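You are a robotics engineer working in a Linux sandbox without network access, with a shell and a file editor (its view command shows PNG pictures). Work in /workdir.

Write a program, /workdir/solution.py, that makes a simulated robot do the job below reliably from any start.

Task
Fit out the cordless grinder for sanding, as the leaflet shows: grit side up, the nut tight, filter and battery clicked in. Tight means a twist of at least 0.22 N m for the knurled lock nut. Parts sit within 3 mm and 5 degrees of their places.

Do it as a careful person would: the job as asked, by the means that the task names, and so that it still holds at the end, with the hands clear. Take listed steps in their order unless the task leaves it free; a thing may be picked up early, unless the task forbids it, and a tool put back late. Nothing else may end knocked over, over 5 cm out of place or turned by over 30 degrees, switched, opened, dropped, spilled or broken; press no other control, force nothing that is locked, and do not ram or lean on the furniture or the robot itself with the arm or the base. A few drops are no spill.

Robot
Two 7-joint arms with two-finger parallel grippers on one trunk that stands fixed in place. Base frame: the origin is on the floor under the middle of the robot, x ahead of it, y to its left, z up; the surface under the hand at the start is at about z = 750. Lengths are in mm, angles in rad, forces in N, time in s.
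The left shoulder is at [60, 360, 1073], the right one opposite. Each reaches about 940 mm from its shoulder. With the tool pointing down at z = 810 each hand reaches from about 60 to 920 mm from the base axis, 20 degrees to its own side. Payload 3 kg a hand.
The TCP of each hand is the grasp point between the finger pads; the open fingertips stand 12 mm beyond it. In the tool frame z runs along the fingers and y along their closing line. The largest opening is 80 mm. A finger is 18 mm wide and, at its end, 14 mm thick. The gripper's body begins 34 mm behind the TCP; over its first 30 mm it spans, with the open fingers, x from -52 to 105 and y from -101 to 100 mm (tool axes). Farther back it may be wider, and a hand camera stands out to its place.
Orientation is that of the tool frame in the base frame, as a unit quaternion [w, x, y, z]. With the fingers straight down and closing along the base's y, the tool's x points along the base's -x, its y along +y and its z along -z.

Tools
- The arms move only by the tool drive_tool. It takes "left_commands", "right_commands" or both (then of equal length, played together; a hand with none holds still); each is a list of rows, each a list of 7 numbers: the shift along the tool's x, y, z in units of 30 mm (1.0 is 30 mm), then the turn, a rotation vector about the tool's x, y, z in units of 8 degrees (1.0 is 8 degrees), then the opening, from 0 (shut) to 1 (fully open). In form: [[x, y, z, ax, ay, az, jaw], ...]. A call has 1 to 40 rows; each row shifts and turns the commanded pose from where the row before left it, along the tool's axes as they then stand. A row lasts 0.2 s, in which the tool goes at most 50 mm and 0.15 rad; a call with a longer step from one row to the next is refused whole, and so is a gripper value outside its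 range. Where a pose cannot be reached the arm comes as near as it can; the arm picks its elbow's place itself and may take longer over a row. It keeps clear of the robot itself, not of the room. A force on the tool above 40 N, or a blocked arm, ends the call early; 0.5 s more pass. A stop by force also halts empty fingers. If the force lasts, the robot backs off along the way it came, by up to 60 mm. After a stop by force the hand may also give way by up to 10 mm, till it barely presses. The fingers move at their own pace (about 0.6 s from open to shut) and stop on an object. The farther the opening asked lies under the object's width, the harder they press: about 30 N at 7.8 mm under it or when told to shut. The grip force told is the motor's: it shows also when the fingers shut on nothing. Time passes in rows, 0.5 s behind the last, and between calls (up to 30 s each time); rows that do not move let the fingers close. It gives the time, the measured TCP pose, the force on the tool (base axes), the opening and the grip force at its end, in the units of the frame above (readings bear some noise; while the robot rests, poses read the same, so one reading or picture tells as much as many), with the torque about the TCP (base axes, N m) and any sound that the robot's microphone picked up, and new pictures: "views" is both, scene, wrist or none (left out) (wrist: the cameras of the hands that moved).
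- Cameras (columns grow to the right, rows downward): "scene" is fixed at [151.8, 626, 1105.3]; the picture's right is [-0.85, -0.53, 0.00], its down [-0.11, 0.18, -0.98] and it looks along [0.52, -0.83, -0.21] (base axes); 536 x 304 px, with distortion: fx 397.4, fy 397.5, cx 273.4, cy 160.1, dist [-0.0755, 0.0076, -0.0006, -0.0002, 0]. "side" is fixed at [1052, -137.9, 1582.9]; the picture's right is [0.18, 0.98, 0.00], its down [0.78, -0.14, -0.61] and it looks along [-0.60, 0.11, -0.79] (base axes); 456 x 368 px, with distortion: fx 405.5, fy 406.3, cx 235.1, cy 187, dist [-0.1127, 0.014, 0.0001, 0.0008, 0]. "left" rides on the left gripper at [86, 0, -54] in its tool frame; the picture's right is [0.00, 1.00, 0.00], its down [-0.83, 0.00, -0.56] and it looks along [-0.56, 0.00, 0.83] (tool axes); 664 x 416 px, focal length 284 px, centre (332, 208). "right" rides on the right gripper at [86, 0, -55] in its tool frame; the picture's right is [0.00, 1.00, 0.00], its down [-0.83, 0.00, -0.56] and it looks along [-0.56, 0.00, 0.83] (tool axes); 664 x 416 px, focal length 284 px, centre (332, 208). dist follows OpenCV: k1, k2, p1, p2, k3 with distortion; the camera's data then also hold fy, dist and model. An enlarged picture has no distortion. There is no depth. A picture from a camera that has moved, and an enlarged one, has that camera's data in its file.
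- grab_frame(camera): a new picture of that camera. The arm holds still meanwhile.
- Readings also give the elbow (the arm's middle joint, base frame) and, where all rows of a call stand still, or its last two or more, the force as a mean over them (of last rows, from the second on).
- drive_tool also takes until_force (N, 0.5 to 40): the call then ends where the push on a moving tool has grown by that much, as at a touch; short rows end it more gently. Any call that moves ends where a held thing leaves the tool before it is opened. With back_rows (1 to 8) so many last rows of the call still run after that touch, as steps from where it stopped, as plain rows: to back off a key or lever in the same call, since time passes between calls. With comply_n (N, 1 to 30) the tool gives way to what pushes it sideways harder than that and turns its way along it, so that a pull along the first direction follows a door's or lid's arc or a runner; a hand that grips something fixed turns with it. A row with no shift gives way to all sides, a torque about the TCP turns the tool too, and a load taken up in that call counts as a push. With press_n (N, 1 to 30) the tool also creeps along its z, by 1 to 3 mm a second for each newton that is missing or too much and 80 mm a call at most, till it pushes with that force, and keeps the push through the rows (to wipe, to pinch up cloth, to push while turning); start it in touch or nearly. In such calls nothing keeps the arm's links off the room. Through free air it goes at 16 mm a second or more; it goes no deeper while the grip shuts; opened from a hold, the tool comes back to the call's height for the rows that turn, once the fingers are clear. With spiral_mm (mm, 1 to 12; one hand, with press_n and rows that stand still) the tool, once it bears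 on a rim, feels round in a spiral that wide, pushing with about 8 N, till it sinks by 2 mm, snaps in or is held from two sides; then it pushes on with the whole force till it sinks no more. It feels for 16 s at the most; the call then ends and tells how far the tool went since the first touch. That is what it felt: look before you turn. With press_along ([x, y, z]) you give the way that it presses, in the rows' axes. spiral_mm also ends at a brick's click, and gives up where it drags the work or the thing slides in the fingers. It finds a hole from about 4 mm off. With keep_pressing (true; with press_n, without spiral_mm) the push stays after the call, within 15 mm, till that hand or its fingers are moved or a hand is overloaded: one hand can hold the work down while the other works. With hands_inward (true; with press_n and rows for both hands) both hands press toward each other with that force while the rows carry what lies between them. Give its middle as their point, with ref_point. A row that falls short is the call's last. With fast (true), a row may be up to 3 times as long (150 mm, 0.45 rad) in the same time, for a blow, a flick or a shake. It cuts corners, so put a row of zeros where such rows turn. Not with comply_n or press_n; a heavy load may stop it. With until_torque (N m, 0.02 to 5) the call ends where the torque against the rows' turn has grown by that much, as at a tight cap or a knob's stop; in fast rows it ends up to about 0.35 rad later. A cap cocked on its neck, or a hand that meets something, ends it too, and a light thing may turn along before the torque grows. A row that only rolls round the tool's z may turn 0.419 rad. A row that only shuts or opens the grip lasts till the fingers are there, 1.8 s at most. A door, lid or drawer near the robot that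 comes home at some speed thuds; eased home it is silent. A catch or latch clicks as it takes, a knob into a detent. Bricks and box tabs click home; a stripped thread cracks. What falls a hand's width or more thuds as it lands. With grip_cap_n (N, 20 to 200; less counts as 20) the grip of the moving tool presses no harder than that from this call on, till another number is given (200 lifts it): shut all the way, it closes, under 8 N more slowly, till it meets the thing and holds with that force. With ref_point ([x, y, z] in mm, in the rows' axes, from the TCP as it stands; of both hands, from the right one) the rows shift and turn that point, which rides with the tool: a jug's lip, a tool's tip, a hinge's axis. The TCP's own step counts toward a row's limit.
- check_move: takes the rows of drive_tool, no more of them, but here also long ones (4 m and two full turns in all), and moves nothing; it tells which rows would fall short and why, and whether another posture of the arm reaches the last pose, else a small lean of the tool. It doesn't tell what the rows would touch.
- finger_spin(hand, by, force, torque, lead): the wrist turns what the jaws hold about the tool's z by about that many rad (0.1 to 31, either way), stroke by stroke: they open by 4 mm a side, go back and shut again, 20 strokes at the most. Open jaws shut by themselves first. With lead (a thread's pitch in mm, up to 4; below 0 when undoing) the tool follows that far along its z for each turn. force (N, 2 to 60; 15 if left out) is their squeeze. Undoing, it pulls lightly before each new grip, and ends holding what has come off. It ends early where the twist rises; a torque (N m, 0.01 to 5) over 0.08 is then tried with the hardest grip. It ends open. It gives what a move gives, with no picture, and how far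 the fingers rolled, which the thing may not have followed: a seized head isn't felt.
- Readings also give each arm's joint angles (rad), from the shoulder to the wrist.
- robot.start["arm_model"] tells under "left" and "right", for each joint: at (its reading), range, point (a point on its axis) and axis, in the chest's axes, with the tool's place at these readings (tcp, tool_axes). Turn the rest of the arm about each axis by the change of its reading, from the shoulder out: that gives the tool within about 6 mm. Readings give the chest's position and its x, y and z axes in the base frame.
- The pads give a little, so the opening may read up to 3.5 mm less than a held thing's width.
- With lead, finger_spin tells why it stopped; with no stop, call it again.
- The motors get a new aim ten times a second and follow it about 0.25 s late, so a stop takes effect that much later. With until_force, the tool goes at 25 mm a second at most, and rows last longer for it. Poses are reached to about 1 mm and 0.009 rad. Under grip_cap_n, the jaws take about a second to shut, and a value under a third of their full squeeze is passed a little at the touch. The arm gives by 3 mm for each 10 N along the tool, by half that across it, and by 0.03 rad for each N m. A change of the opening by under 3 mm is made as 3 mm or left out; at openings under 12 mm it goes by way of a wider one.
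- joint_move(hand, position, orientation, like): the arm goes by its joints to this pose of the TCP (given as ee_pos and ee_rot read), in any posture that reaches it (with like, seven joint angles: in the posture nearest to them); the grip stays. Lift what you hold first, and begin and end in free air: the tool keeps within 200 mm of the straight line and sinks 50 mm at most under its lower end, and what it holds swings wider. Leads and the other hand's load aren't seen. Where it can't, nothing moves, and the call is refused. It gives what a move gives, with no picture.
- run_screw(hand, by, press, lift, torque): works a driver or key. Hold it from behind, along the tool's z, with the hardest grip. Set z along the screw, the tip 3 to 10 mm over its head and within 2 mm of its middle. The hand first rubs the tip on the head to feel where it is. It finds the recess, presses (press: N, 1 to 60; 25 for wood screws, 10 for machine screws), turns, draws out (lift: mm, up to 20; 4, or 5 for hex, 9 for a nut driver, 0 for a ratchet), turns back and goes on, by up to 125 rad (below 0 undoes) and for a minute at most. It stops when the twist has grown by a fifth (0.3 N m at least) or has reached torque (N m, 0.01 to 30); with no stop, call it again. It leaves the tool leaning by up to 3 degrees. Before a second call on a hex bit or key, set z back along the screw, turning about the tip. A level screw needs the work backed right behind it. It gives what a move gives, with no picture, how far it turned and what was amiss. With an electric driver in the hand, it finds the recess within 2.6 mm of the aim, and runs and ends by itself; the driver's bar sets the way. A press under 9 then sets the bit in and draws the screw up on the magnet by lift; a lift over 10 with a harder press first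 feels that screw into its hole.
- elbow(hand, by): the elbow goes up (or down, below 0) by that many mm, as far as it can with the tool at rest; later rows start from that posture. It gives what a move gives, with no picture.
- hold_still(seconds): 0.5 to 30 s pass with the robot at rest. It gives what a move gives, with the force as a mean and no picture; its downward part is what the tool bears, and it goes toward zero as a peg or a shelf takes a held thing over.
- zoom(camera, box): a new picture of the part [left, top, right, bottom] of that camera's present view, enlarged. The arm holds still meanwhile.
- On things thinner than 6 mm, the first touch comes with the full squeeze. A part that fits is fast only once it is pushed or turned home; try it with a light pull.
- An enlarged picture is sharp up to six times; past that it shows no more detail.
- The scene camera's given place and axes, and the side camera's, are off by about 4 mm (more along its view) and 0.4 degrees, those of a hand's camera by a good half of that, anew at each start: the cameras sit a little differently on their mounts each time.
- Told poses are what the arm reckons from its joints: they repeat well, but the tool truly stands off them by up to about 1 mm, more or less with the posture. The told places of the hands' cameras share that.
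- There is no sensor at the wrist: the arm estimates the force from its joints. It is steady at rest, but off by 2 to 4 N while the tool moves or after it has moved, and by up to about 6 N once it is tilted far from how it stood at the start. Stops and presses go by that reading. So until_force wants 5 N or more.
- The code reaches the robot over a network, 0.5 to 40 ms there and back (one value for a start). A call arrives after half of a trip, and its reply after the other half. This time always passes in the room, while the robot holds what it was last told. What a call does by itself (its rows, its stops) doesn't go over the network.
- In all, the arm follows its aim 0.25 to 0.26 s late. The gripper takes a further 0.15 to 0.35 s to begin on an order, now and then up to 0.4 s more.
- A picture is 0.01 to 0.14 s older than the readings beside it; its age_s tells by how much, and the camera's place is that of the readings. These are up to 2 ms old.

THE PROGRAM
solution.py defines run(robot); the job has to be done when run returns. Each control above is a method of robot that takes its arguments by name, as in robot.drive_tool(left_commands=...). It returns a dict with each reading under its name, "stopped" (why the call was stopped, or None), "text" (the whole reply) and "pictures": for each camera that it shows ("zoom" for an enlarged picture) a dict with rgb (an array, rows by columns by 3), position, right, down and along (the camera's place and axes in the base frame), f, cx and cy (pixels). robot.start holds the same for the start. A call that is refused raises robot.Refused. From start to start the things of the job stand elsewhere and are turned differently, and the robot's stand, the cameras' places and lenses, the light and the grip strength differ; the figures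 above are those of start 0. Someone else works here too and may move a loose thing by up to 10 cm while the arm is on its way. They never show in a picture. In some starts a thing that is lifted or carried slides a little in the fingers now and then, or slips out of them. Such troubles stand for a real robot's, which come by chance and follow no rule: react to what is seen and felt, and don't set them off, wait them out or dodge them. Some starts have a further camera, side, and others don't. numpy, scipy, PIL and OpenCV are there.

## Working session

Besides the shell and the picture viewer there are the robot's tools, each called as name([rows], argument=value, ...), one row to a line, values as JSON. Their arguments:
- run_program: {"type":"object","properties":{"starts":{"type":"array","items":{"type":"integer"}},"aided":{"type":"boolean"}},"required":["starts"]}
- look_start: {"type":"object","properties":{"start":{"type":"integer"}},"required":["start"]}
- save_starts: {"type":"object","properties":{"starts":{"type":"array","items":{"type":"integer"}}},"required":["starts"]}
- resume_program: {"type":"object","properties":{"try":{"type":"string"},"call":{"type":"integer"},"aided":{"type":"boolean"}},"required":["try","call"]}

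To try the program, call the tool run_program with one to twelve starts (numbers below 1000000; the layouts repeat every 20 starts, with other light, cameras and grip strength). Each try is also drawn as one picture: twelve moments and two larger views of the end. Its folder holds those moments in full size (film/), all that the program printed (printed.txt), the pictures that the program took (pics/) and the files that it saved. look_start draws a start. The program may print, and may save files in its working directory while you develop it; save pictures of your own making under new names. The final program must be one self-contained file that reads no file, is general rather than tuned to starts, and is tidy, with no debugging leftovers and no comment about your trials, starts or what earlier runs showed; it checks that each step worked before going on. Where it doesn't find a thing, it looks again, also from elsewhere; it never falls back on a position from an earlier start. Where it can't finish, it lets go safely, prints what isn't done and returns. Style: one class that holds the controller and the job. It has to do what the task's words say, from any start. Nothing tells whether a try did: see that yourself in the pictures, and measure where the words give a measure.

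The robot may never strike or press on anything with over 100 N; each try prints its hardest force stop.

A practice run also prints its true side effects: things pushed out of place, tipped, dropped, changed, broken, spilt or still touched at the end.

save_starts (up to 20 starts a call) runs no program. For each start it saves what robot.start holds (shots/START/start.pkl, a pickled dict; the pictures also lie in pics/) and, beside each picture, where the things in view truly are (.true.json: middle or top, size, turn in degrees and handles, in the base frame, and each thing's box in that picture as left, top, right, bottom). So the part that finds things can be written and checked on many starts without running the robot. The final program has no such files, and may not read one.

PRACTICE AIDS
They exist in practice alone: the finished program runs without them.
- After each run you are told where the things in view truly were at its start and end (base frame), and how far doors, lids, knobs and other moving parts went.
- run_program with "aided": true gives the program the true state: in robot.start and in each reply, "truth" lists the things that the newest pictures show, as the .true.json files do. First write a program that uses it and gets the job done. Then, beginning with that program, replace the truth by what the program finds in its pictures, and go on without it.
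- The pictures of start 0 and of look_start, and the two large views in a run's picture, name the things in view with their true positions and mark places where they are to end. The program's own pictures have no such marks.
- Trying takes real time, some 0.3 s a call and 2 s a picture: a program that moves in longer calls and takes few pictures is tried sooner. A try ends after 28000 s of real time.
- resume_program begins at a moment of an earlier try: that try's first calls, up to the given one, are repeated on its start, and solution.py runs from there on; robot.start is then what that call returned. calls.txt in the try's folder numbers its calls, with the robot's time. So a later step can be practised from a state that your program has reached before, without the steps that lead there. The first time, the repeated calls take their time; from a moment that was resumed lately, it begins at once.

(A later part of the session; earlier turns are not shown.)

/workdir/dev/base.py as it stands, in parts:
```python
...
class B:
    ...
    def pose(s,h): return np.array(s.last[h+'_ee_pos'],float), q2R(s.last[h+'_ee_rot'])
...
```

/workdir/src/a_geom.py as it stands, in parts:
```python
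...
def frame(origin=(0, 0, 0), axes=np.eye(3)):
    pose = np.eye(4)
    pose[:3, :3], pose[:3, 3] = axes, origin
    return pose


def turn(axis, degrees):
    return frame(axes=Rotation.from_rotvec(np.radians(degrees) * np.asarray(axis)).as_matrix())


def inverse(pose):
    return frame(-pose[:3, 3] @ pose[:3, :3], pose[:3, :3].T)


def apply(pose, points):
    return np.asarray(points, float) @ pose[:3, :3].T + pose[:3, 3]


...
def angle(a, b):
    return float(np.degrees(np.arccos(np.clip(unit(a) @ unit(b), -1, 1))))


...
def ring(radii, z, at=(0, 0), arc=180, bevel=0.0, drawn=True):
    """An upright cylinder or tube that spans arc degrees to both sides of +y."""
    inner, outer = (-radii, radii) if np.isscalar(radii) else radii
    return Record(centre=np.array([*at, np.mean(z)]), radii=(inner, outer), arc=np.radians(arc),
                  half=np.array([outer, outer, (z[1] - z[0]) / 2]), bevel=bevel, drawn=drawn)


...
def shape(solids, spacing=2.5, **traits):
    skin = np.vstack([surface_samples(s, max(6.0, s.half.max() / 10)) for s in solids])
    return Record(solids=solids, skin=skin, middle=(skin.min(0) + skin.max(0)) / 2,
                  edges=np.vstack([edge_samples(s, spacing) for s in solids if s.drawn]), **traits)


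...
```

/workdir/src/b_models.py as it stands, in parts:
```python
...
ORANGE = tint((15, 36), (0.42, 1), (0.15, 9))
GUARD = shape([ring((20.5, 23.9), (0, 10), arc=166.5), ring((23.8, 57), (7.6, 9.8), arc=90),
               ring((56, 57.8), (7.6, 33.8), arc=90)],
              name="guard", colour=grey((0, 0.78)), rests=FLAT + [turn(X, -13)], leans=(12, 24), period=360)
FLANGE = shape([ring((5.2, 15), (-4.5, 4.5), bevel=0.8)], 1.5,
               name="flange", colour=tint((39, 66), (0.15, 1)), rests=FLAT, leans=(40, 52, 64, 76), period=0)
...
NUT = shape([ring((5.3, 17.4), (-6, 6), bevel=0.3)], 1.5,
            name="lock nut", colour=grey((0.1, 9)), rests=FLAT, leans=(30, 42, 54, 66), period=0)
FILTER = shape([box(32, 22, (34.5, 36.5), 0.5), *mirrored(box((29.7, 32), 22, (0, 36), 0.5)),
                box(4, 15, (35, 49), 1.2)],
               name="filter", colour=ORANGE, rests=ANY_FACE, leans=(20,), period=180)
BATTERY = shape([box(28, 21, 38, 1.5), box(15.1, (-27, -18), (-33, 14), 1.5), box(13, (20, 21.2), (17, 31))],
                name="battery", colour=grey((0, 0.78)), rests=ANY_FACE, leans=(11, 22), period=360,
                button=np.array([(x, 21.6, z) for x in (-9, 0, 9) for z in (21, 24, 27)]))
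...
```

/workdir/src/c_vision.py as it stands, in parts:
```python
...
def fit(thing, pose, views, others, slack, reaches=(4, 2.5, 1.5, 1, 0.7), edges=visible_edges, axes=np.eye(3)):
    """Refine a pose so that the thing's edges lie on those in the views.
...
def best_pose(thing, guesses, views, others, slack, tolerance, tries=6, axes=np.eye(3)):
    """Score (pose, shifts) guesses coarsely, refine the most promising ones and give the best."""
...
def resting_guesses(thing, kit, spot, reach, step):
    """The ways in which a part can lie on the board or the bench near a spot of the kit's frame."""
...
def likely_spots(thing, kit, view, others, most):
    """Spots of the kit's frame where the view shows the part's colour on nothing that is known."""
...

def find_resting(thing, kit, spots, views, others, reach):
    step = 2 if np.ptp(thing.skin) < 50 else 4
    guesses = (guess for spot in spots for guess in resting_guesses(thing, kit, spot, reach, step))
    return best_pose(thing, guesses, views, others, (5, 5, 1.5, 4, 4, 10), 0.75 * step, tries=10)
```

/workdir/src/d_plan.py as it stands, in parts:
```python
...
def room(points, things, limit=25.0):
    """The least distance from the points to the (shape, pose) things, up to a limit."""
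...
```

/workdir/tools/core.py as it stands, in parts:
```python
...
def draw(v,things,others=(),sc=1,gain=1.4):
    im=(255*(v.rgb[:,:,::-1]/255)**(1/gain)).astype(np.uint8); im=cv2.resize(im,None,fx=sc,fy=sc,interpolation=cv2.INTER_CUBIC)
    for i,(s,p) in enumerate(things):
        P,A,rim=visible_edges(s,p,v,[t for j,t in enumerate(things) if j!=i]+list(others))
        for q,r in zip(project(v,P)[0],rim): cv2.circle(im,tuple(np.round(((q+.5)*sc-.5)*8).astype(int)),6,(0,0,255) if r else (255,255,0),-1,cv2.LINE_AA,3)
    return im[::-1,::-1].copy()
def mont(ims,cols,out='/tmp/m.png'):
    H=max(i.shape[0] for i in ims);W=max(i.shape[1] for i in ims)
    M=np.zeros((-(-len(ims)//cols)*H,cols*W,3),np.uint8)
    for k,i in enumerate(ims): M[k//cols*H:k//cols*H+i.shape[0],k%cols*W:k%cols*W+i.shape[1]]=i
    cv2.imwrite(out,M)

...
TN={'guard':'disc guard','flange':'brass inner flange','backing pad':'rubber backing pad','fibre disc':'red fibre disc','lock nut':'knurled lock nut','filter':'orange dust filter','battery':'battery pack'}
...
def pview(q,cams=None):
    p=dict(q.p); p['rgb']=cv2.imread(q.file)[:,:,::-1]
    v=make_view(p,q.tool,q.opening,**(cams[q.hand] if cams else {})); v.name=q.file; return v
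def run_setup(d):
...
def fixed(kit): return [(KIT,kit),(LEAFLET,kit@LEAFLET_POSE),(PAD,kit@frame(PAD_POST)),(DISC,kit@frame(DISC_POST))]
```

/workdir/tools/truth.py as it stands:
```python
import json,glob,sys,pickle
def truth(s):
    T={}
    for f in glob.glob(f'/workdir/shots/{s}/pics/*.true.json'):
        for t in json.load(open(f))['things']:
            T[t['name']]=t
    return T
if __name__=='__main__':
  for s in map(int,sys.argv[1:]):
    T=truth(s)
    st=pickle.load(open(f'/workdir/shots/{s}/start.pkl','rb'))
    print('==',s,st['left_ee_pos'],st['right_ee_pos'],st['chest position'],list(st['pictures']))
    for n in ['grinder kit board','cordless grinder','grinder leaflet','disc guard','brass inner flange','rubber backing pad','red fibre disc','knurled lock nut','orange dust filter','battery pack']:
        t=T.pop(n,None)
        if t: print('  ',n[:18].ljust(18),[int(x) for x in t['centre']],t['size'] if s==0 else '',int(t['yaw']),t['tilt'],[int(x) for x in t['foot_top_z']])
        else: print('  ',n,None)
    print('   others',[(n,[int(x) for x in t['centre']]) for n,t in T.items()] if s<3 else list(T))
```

View /tmp/m.png

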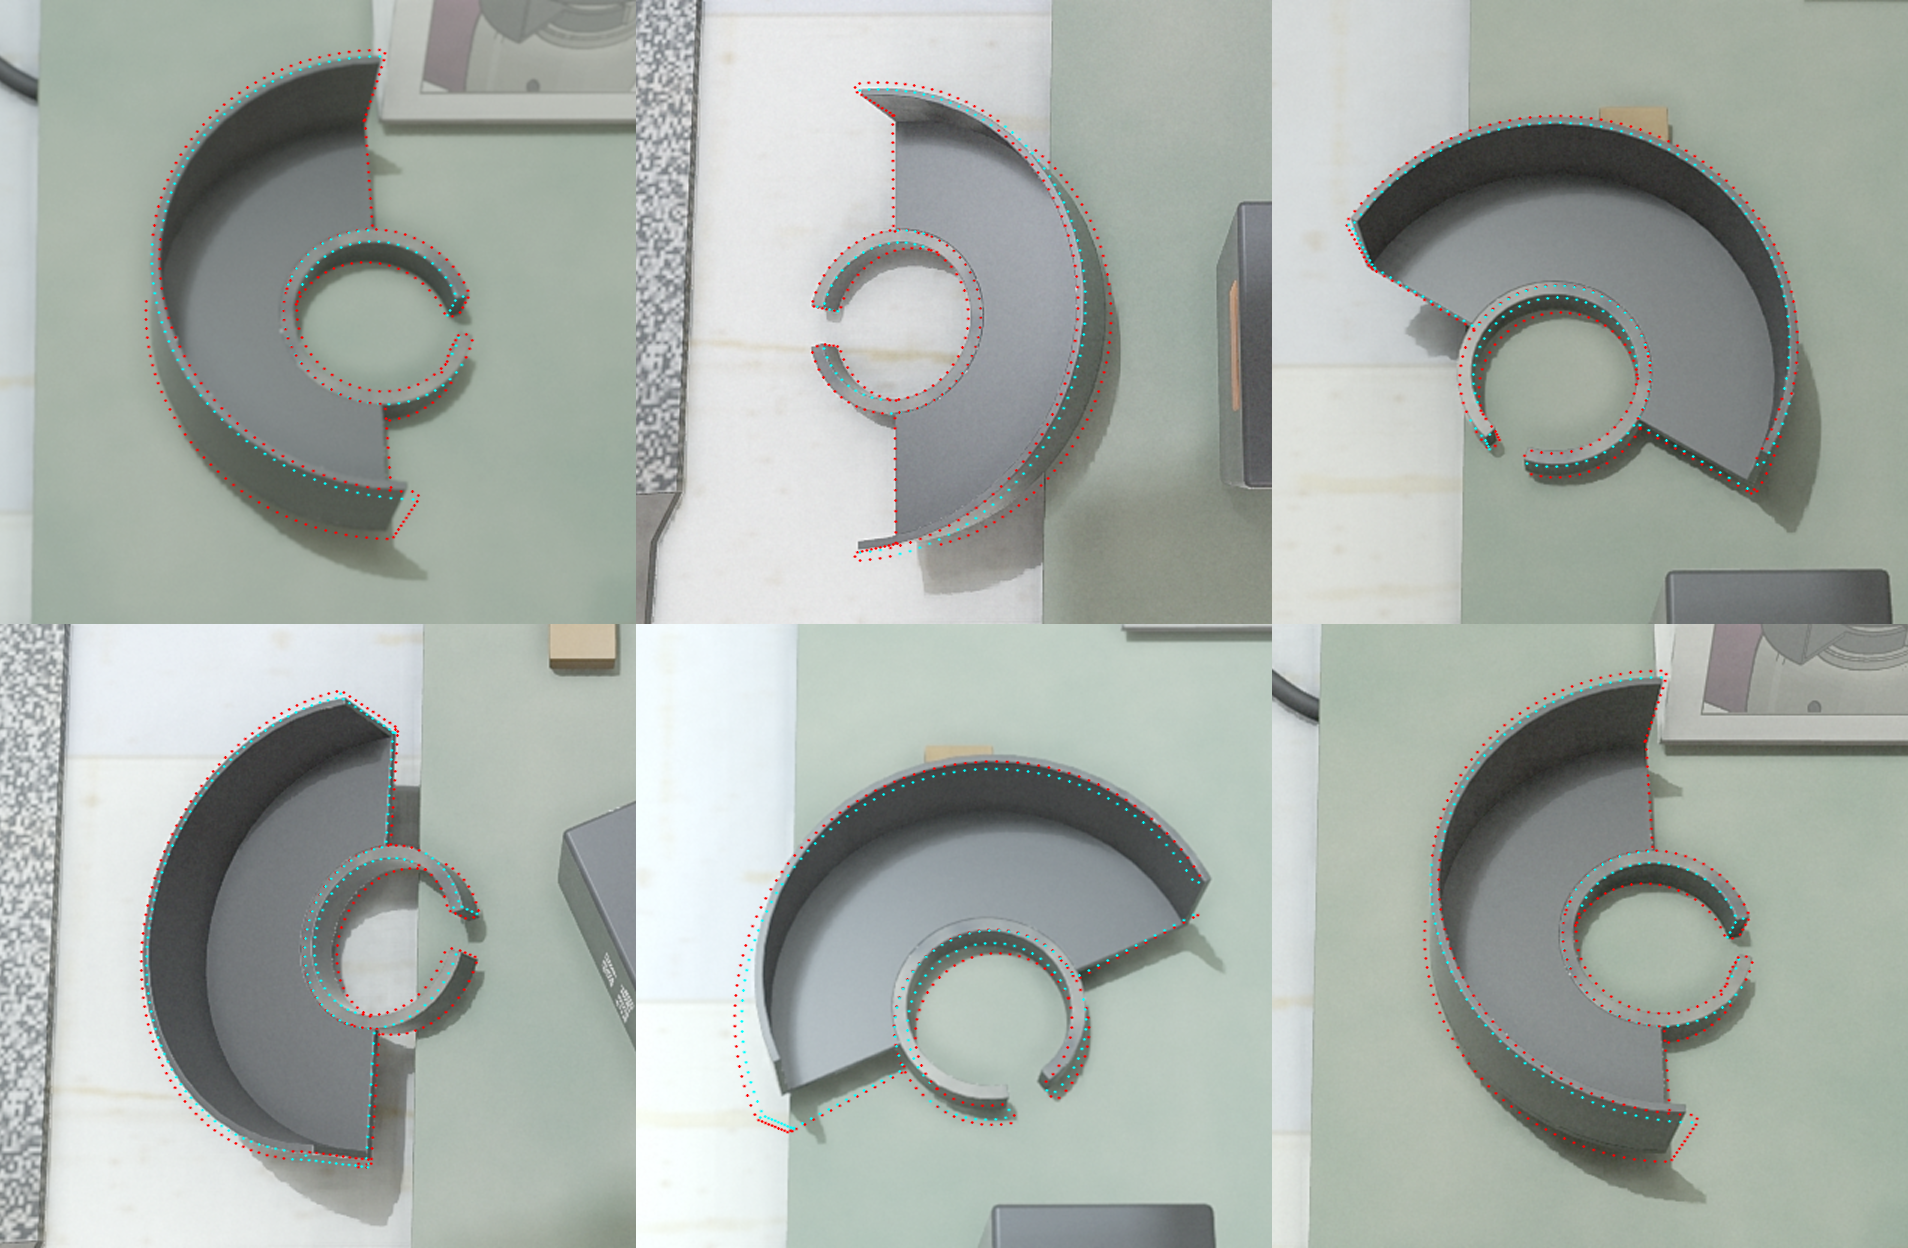

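```bash
cd /workdir && cat > /tmp/t2.py <<'E'
exec(open('/workdir/tools/core.py').read())
D=[]
for s in (10,11,12,13,14,15,16,17,18,19):
    P,cams,kit=run_setup(f'/workdir/runs/009_start{s}')
    v=pview(P[6],cams); t=truth(s)['disc guard']
    R=turn(Z,t['yaw']+90)@turn(X,{12:10,15:-24}.get(s,0))
    D.append([v,frame(t['centre'])@R@frame((0,-16.5,-17))])
def G(ro=56,th=1.8,top=33.8,z0=7.6,z1=9.8,ri=20.5,r2=23.9,arc=166.5,h=10):
    return shape([ring((ri,r2),(0,h),arc=arc),ring((r2-.1,ro-.8),(z0,z1),arc=90),ring((ro-th,ro),(z0,top),arc=90)])
def ev(p,upd=False,re=(1.2,.7,.5)):
    g=G(**p); S=[]
    for d in D:
        f=fit(g,d[1],[d[0]],[],(3,3,.3,1,1,3),re); S.append(f.support)
        if upd: d[1]=f.pose
    return np.mean(S)
p=dict(ro=56,th=1.8,top=33.8,z0=7.6,z1=9.8,ri=20.5,r2=23.9,arc=166.5,h=10)
Z0=[d[1][2,3] for d in D]
print(ev(p,True,(3,2,1.2,.7)))
for it,st in enumerate((.5,.25,.15)):
    for k in p:
        c=[(ev({**p,k:p[k]+e*st}),p[k]+e*st) for e in(-2,-1,0,1,2)]; p[k]=max(c)[1]
    print(ev(p,True),{k:round(v,2) for k,v in p.items()})
print([d[1][2,3]-z for d,z in zip(D,Z0)],[angle(d[1][:3,2],Z) for d in D])
mont([draw(d[0],[(G(**p),d[1])],sc=1.5,gain=1.8)[:,180:-180] for d in D[1:7]],3)
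E
time python3 /tmp/t2.py
```

```text
0.9350982331670818
0.9412961972573018 {'ro': 56.0, 'th': 1.8, 'top': 33.3, 'z0': 8.1, 'z1': 9.3, 'ri': 20.5, 'r2': 23.9, 'arc': 167.0, 'h': 9.5}
0.9441848334507992 {'ro': 56.0, 'th': 2.05, 'top': 33.3, 'z0': 7.85, 'z1': 9.05, 'ri': 20.5, 'r2': 23.9, 'arc': 167.0, 'h': 9.5}
0.947898215232569 {'ro': 56.0, 'th': 1.9, 'top': 33.15, 'z0': 7.7, 'z1': 9.2, 'ri': 20.5, 'r2': 23.9, 'arc': 166.7, 'h': 9.35}
[np.float64(-0.26195576952909505), np.float64(-0.23571647884750746), np.float64(-0.2088065603901441), np.float64(0.0703900954722485), np.float64(-0.003206036727647188), np.float64(0.3631855156219217), np.float64(-0.10747523672921488), np.float64(-0.22735881118023826), np.float64(-0.24092145664667441), np.float64(-0.1289341118123275)] [0.04225300617451807, 0.19890019529537623, 9.365424400953383, 0.24402592252978259, 0.7660230303940048, 23.672224060533217, 0.3460633255692041, 0.12894695691904487, 0.3727042225603305, 0.24504289427873877]
real	0m32.270s
user	0m32.932s
sys	0m0.340s
```

View /tmp/m.png

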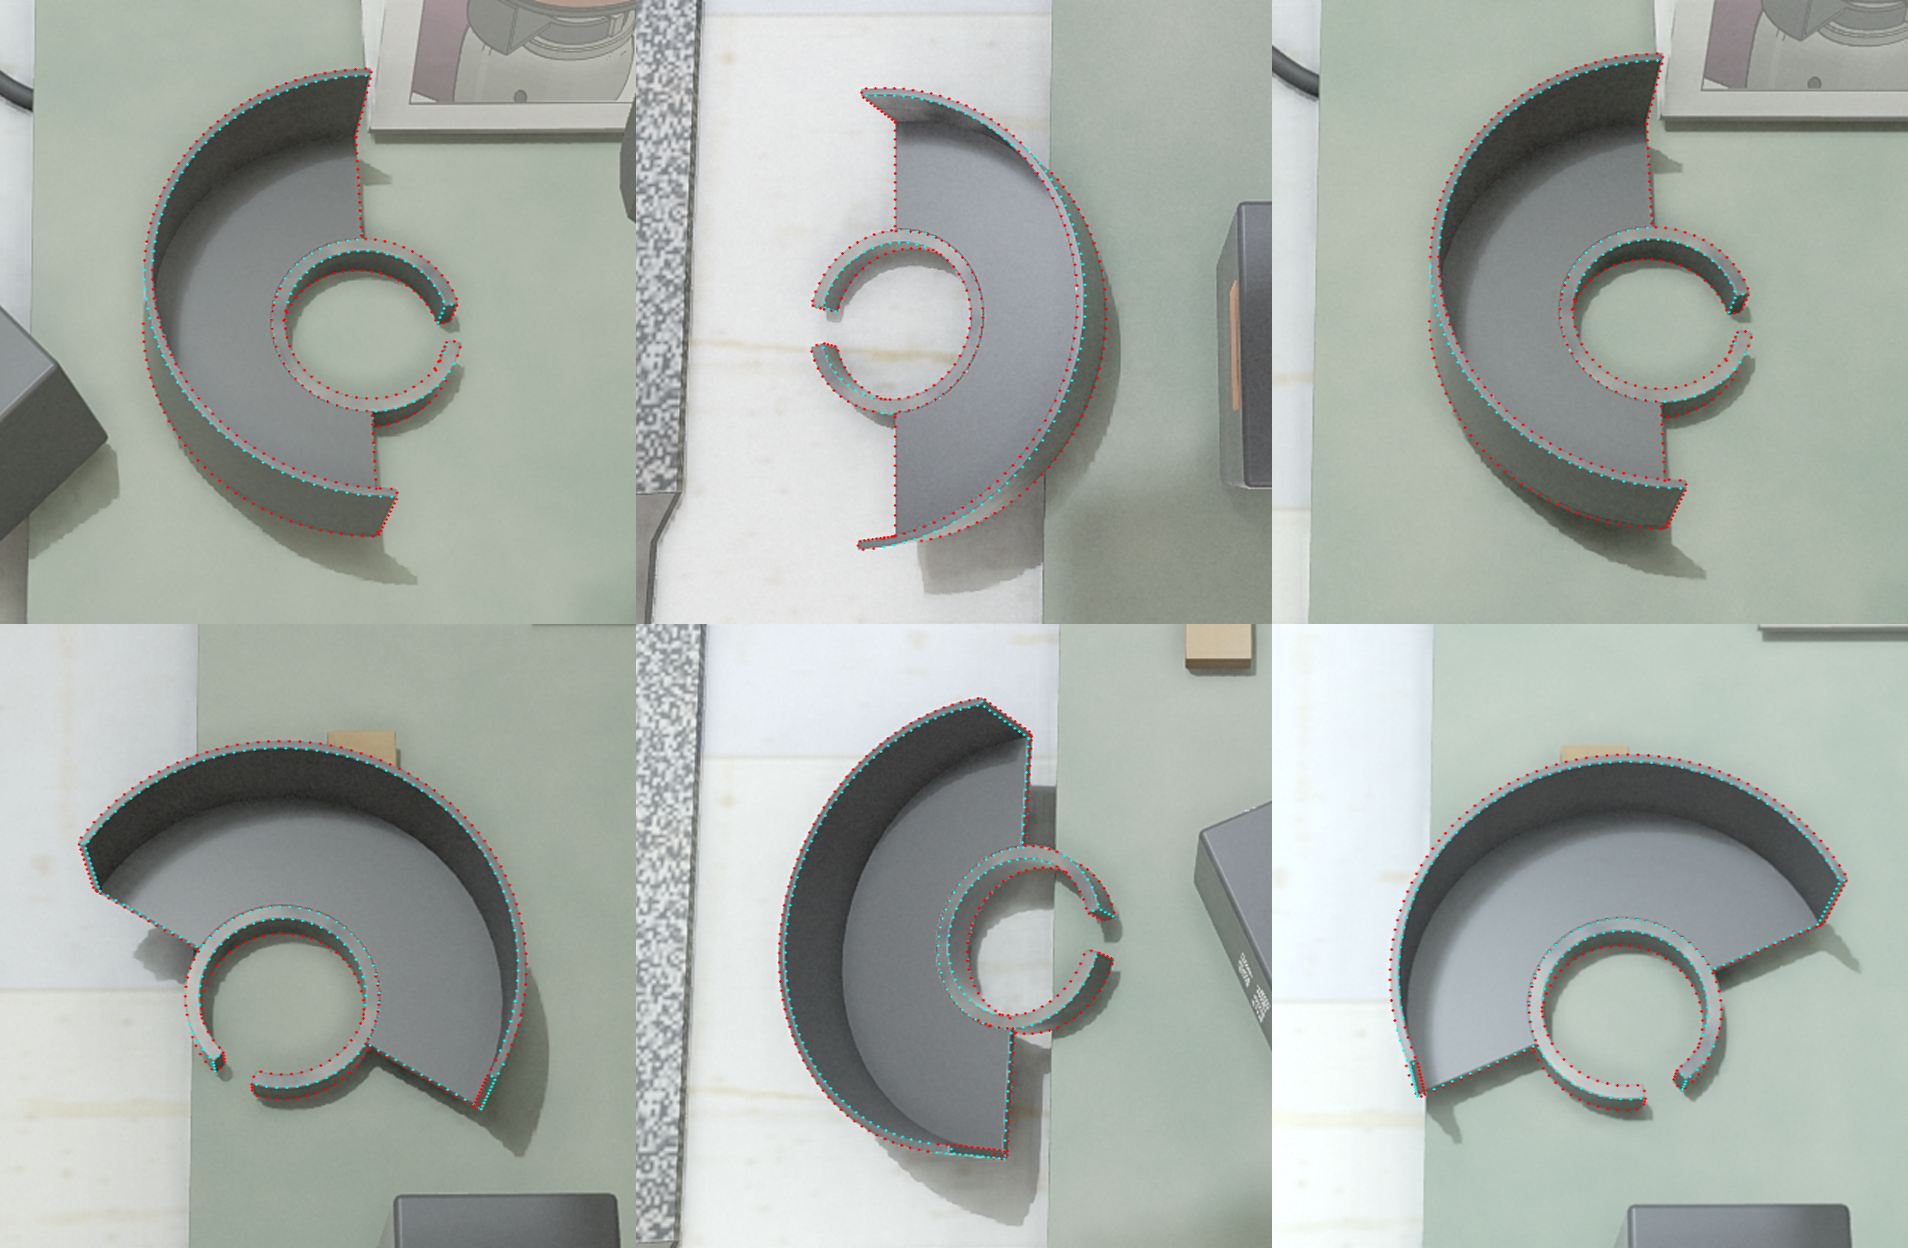

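```bash
cd /workdir && python3 - <<'E'
s=open('src/b_models.py').read()
s=s.replace("""ring((20.5, 23.9), (0, 10), arc=166.5), ring((23.8, 57), (7.6, 9.8), arc=90),
               ring((56, 57.8), (7.6, 33.8), arc=90)]""","""ring((20.5, 23.9), (0, 9.8), arc=166.7), ring((23.8, 54.1), (8, 9.5), arc=90),
               ring((54.1, 56), (8, 33.6), arc=90)]""")
open('src/b_models.py','w').write(s)
E
cat > /tmp/t1.py <<'E'
exec(open('/workdir/tools/core.py').read())
ims=[]
for part,i,S in((BATTERY,5,(10,11,12,15,17,18,19,14)),(NUT,11,(10,12,15,17)),(FLANGE,8,(10,16)),(FILTER,10,(10,13))):
  for s in S:
    P,cams,kit=run_setup(f'/workdir/runs/009_start{s}')
    v=pview(P[i],cams); t=truth(s)[TN[part.name]]
    f=find_resting(part,kit,[apply(inverse(kit),t['centre'])],[v],fixed(kit),12)
    print(s,part.name,'%.2f %.2f'%(f.merit,f.support),apply(f.pose,part.middle)-t['centre'],f.pose[2,:3],t['tilt'])
    ims.append(draw(v,[(part,f.pose)],sc=1,gain=1.8)[:,110:-110])
mont(ims,4)
E
python3 /tmp/t1.py
```

```text
10 battery 0.92 0.92 [-0.42  0.53 -1.63] [-0.01 -0.92 -0.39] 113
11 battery 0.74 0.74 [0.76 4.62 1.2 ] [-0.18 -0.98  0.07] 80
12 battery 0.90 0.90 [-0.97  1.55 -1.98] [0.02 0.12 0.99] 0
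15 battery 0.82 0.82 [-0.7   0.99  0.23] [-0.04 -1.    0.03] 90
17 battery 0.69 0.69 [ 0.16 -1.32  2.98] [-0.38 -0.91 -0.16] 90
18 battery 0.95 0.95 [ 0.28 -1.33 -1.21] [-0.   -1.   -0.01] 90
19 battery 0.96 0.96 [ 0.02  1.19 -1.73] [-0.01 -1.   -0.  ] 90
14 battery 0.97 0.97 [ 0.29  0.21 -0.99] [-0.02 -0.    1.  ] 0
10 lock nut 0.78 0.78 [-0.12 -0.13 -1.45] [ 0.01 -0.01  1.  ] 0
12 lock nut 0.78 0.78 [-1.26 -0.42 -0.13] [-0. -0.  1.] 0
15 lock nut 0.82 0.82 [-0.75  1.31  1.6 ] [ 0. -0.  1.] 0
17 lock nut 0.75 0.75 [-0.09  0.49  1.06] [ 0. -0.  1.] 0
10 flange 0.92 0.92 [ 0.48  0.55 -0.95] [ 0.   -0.01  1.  ] 0
16 flange 0.95 0.95 [-1.37 -1.08 -1.44] [ 0.01 -0.    1.  ] 0
10 filter 0.98 0.98 [ 0.2  -0.09 -1.21] [-0. -0.  1.] 0
13 filter 0.90 0.90 [ 0.71 -0.18  0.55] [0.01 0.   1.  ] 0
```

View /tmp/m.png

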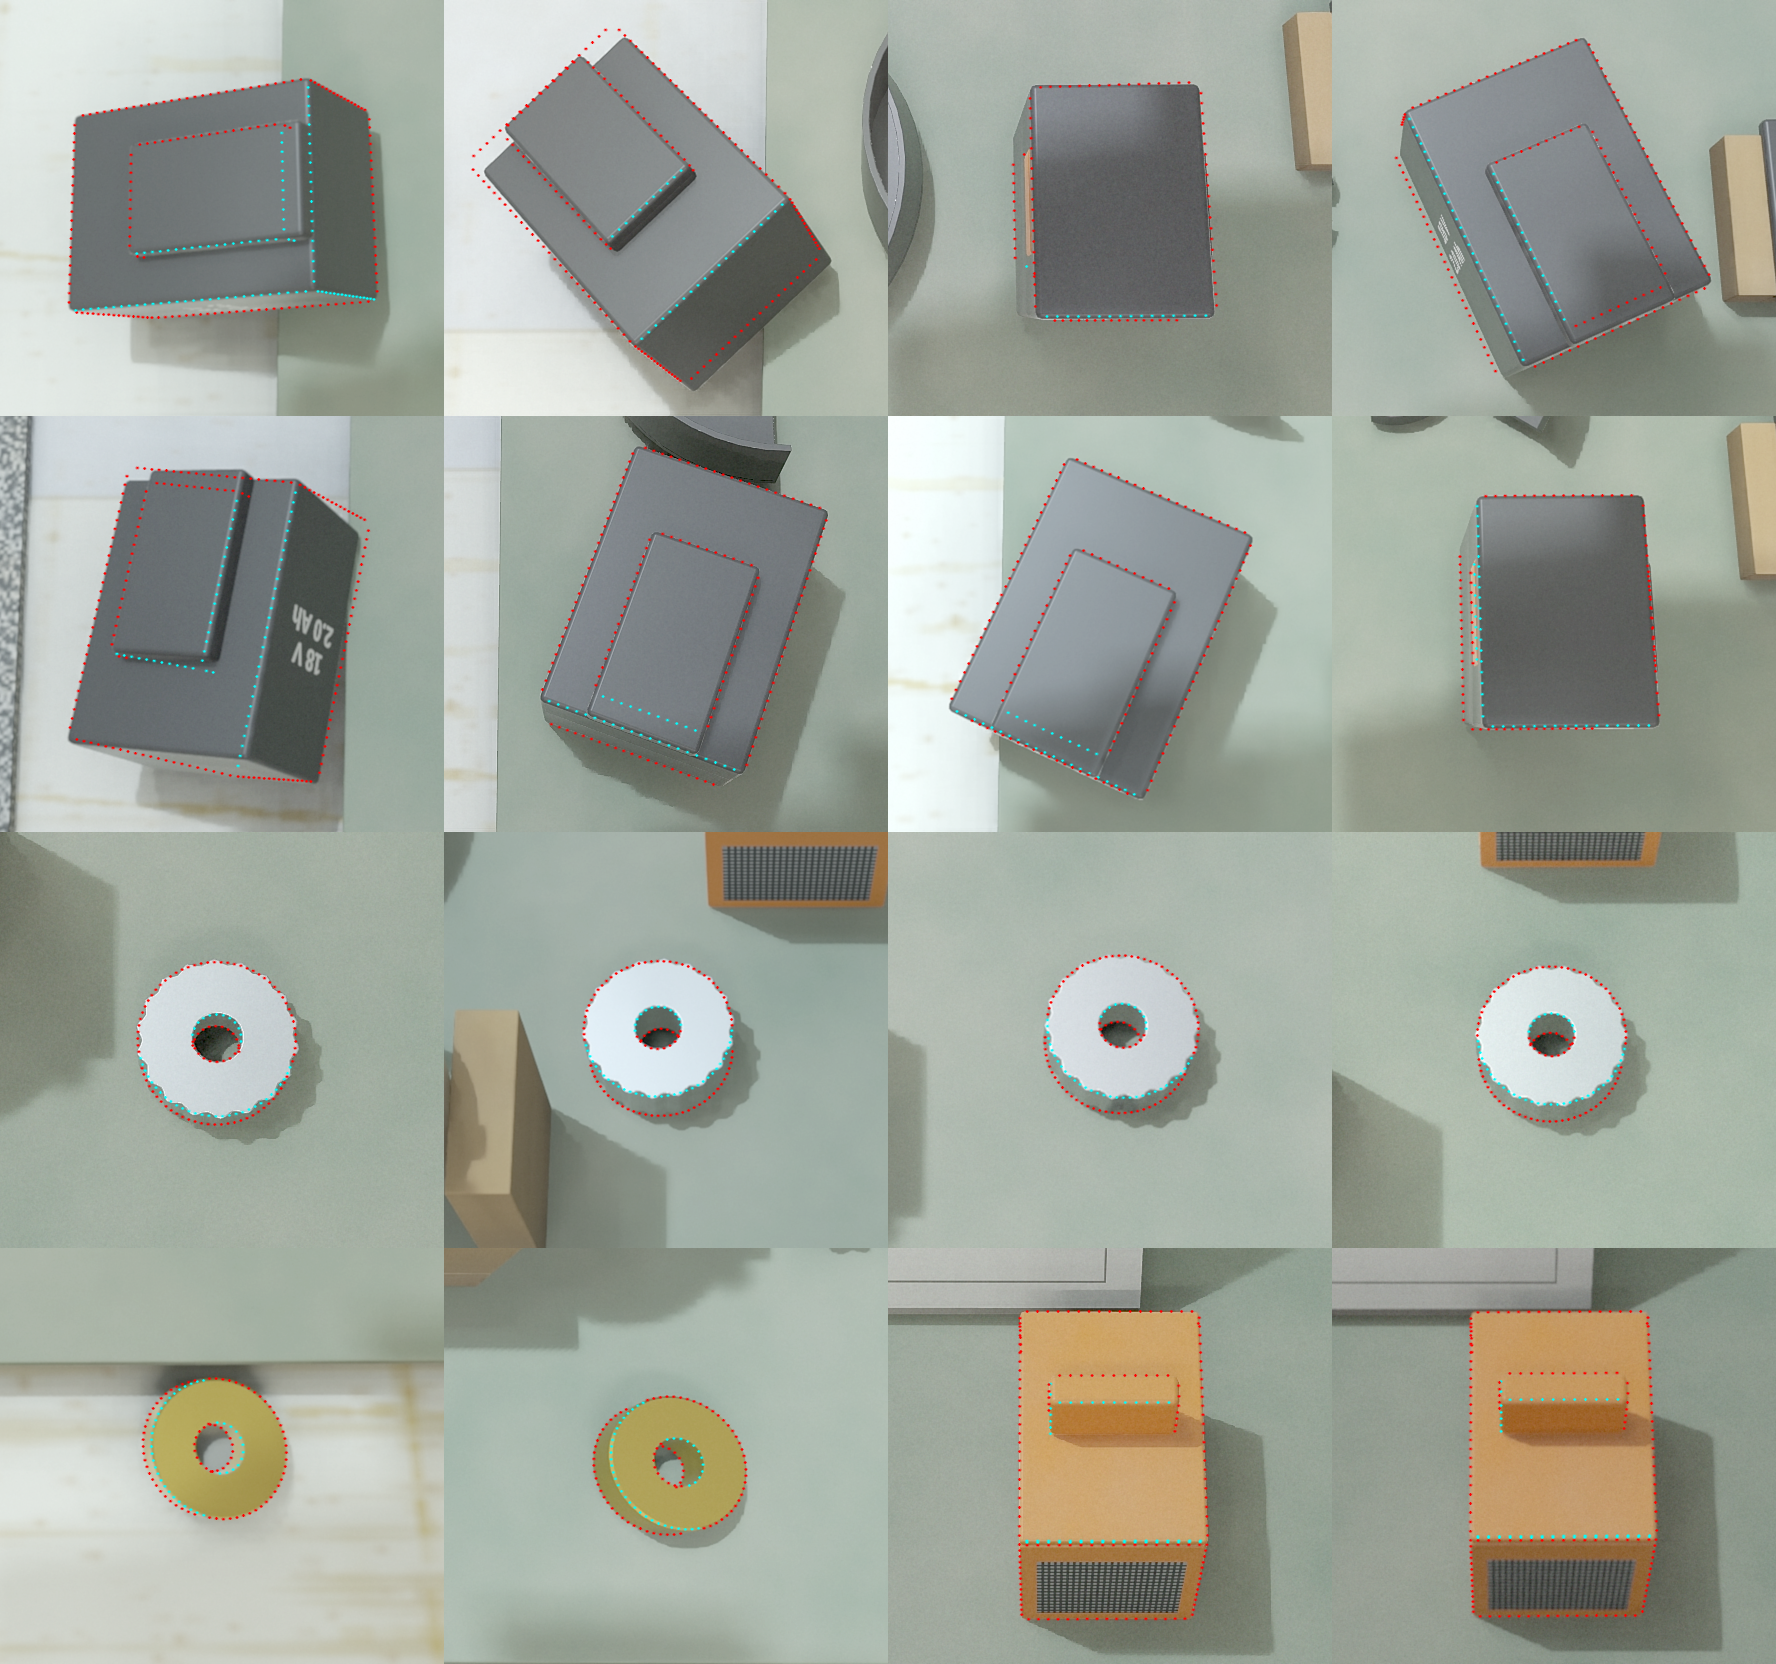

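```bash
cd /workdir && sed -i 's/box(15.1, (-27, -18), (-33, 14), 1.5)/box(15, (-27, -18), (-38, 14), 1.5)/' src/b_models.py && cat > tools/t_spots.py <<'E'
exec(open('/workdir/tools/core.py').read())
for s in range(20):
    P,cams,kit=run_setup(glob.glob(f'/workdir/runs/00[89]_start{s}')[0])
    W=[pview(q,cams) for q in P if not q.zoom][4:]; T=truth(s); o=''
    for part,i in((BATTERY,0),(GUARD,0),(FLANGE,1),(FILTER,2),(NUT,2)):
        c=apply(inverse(kit),T[TN[part.name]]['centre']); sp=np.array(likely_spots(part,kit,W[i],fixed(kit),60))
        d=np.abs(sp-c)[:,:2].max(1); o+=' | %s %d/%d d%.0f'%(part.name[:5],d.argmin(),len(d),d.min())
    print(s,o)
E
python3 tools/t_spots.py
```

```text
0  | batte 0/60 d3 | guard 2/60 d14 | flang 1/29 d2 | filte 0/7 d7 | lock  19/60 d3
1  | batte 0/60 d1 | guard 1/60 d8 | flang 0/28 d3 | filte 0/8 d4 | lock  15/60 d2
2  | batte 0/60 d4 | guard 2/60 d17 | flang 0/44 d2 | filte 0/8 d6 | lock  19/60 d2
3  | batte 3/60 d5 | guard 1/60 d14 | flang 0/32 d2 | filte 0/8 d8 | lock  19/60 d4
4  | batte 1/60 d6 | guard 6/60 d17 | flang 0/38 d3 | filte 0/8 d4 | lock  23/60 d4
5  | batte 5/60 d7 | guard 0/60 d12 | flang 1/34 d1 | filte 0/8 d8 | lock  20/60 d2
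6  | batte 2/60 d14 | guard 3/60 d4 | flang 1/30 d5 | filte 0/9 d10 | lock  17/60 d4
7  | batte 0/60 d13 | guard 7/60 d13 | flang 1/40 d1 | filte 0/8 d7 | lock  18/60 d3
8  | batte 0/60 d10 | guard 5/60 d17 | flang 1/25 d2 | filte 0/7 d2 | lock  13/60 d2
9  | batte 0/60 d1 | guard 0/60 d13 | flang 1/32 d3 | filte 0/7 d7 | lock  18/60 d5
10  | batte 0/60 d1 | guard 2/60 d17 | flang 1/29 d3 | filte 0/8 d6 | lock  20/60 d2
11  | batte 0/60 d4 | guard 2/60 d17 | flang 0/44 d0 | filte 0/8 d10 | lock  19/60 d2
12  | batte 0/60 d5 | guard 0/60 d9 | flang 0/35 d1 | filte 0/7 d4 | lock  17/60 d2
13  | batte 0/60 d7 | guard 0/60 d18 | flang 1/42 d3 | filte 0/8 d5 | lock  13/60 d3
14  | batte 3/60 d7 | guard 8/60 d16 | flang 0/39 d3 | filte 0/7 d5 | lock  20/60 d2
15  | batte 1/60 d3 | guard 0/60 d4 | flang 1/34 d3 | filte 0/7 d4 | lock  19/60 d1
16  | batte 4/60 d3 | guard 0/60 d15 | flang 0/27 d2 | filte 0/7 d10 | lock  20/60 d5
17  | batte 0/60 d3 | guard 3/60 d16 | flang 1/30 d2 | filte 0/7 d5 | lock  16/60 d3
18  | batte 0/60 d7 | guard 5/60 d13 | flang 1/36 d3 | filte 0/8 d5 | lock  16/60 d1
19  | batte 0/60 d2 | guard 1/60 d17 | flang 0/29 d3 | filte 0/8 d5 | lock  19/60 d2
```

```bash
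cd /workdir && cat > tools/t_find.py <<'E'
exec(open('/workdir/tools/core.py').read())
for s in map(int,sys.argv[1:]):
    P,cams,kit=run_setup(glob.glob(f'/workdir/runs/00[89]_start{s}')[0])
    W=[pview(q,cams) for q in P if not q.zoom][4:]; T=truth(s); o=''
    for part,i,n in((BATTERY,0,9),(GUARD,0,12),(NUT,2,40)):
        c=apply(inverse(kit),T[TN[part.name]]['centre']); t=time.time()
        F=[find_resting(part,kit,sp,[W[i]],fixed(kit),24) for sp in likely_spots(part,kit,W[i],fixed(kit),n)]
        d=np.array([np.linalg.norm(apply(inverse(kit)@f.pose,part.middle)-c) for f in F]); m=np.array([f.merit for f in F])
        k=np.argmax(m*(d>20)); o+=' | %s %.2f e%.0f / %.2f %s %.0fs'%(part.name[:4],(m*(d<20)).max(),d[np.argmax(m*(d<20))],m[k],apply(inverse(kit)@F[k].pose,part.middle)[:2].round(),time.time()-t)
    print(s,o,flush=True)
E
python3 - <<'E'
s=open('src/c_vision.py').read()
s=s[:s.index("def find_resting(")]+'''def find_resting(thing, kit, spot, views, others, reach):
    """The best pose of a part that lies within reach of a spot."""
    step = 2 if np.ptp(thing.skin) < 50 else 4
    guesses = resting_guesses(thing, kit, spot, reach, step)
    found = best_pose(thing, guesses, views, others, (5, 5, 1.5, 2, 2, 10), 0.75 * step, tries=4)
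    if room(apply(found.pose, thing.skin), others) < -4:
        found.merit *= 0.5
    return found


'''
open('src/c_vision.py','w').write(s)
E
export OMP_NUM_THREADS=1; (python3 tools/t_find.py 0 1 2 3 4 5 6 7 8 9 > /tmp/a.txt &  python3 tools/t_find.py 10 11 12 13 14 15 16 17 18 19 > /tmp/b.txt; wait); cat /tmp/a.txt /tmp/b.txt
```

```text
0  | batt 0.85 e0 / 0.56 [ 97. 338.] 10s | guar 0.78 e1 / 0.43 [129. 313.] 9s | lock 0.83 e2 / 0.86 [ 202. -252.] 3s
1  | batt 0.86 e2 / 0.76 [-45. 401.] 11s | guar 0.64 e8 / 0.40 [-14. 429.] 9s | lock 0.71 e2 / 0.73 [-178.   -8.] 3s
2  | batt 0.95 e5 / 0.59 [ 54. 455.] 11s | guar 0.70 e2 / 0.45 [ 33. 454.] 8s | lock 0.59 e4 / 0.77 [ 214. -250.] 3s
3  | batt 0.92 e1 / 0.64 [-173.  251.] 12s | guar 0.82 e2 / 0.49 [ 53. 372.] 9s | lock 0.86 e4 / 0.88 [ 206. -253.] 3s
4  | batt 0.89 e1 / 0.78 [-31. 421.] 13s | guar 0.82 e2 / 0.55 [-10. 491.] 8s | lock 0.72 e1 / 0.94 [ 178. -251.] 3s
5  | batt 0.94 e2 / 0.65 [-171.  254.] 12s | guar 0.84 e4 / 0.51 [  5. 450.] 8s | lock 0.87 e3 / 0.82 [ 204. -253.] 3s
6  | batt 0.87 e2 / 0.55 [ 57. 411.] 12s | guar 0.76 e2 / 0.48 [ 11. 475.] 9s | lock 0.82 e2 / 0.98 [ 164. -252.] 3s
7  | batt 0.86 e1 / 0.66 [224. 478.] 13s | guar 0.77 e2 / 0.43 [220. 482.] 8s | lock 0.75 e2 / 0.95 [ 158. -253.] 3s
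8  | batt 0.62 e14 / 0.66 [ 20. 434.] 10s | guar 0.72 e3 / 0.48 [ 21. 491.] 8s | lock 0.84 e1 / 0.74 [-146. -208.] 3s
9  | batt 0.76 e19 / 0.59 [-18. 366.] 10s | guar 0.74 e3 / 0.50 [-113.  547.] 7s | lock 0.58 e6 / 0.72 [-175.  -27.] 3s
10  | batt 0.81 e3 / 0.57 [  1. 410.] 12s | guar 0.73 e3 / 0.46 [-109.  545.] 8s | lock 0.91 e2 / 0.78 [ 194. -253.] 3s
11  | batt 0.92 e2 / 0.67 [104. 439.] 10s | guar 0.84 e1 / 0.48 [ 92. 443.] 8s | lock 0.62 e4 / 0.83 [-172.  -37.] 3s
12  | batt 0.97 e1 / 0.59 [-14. 426.] 9s | guar 0.82 e2 / 0.55 [-41. 430.] 8s | lock 0.64 e3 / 0.84 [-172.  -38.] 3s
13  | batt 0.92 e0 / 0.56 [-157.  252.] 11s | guar 0.77 e1 / 0.49 [-74. 526.] 7s | lock 0.74 e2 / 0.73 [-180.   -9.] 3s
14  | batt 0.94 e1 / 0.64 [-167.  179.] 12s | guar 0.83 e1 / 0.46 [-88. 533.] 8s | lock 0.64 e5 / 0.79 [-171.  -38.] 3s
15  | batt 0.90 e1 / 0.60 [ 22. 415.] 8s | guar 0.85 e2 / 0.58 [-10. 398.] 7s | lock 0.75 e3 / 0.90 [ 170. -250.] 3s
16  | batt 0.87 e6 / 0.64 [-174.  173.] 10s | guar 0.79 e3 / 0.46 [-114.  558.] 7s | lock 0.86 e2 / 0.92 [ 192. -253.] 3s
17  | batt 0.73 e3 / 0.62 [-19. 434.] 11s | guar 0.73 e1 / 0.54 [  2. 490.] 9s | lock 0.59 e4 / 0.71 [-144. -208.] 3s
18  | batt 0.88 e2 / 0.78 [-20. 346.] 13s | guar 0.85 e3 / 0.51 [127. 315.] 7s | lock 0.84 e1 / 0.91 [ 206. -250.] 3s
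19  | batt 0.91 e1 / 0.60 [ 86. 340.] 9s | guar 0.79 e2 / 0.48 [-103.  543.] 7s | lock 0.82 e1 / 0.85 [-172.  -37.] 3s
```

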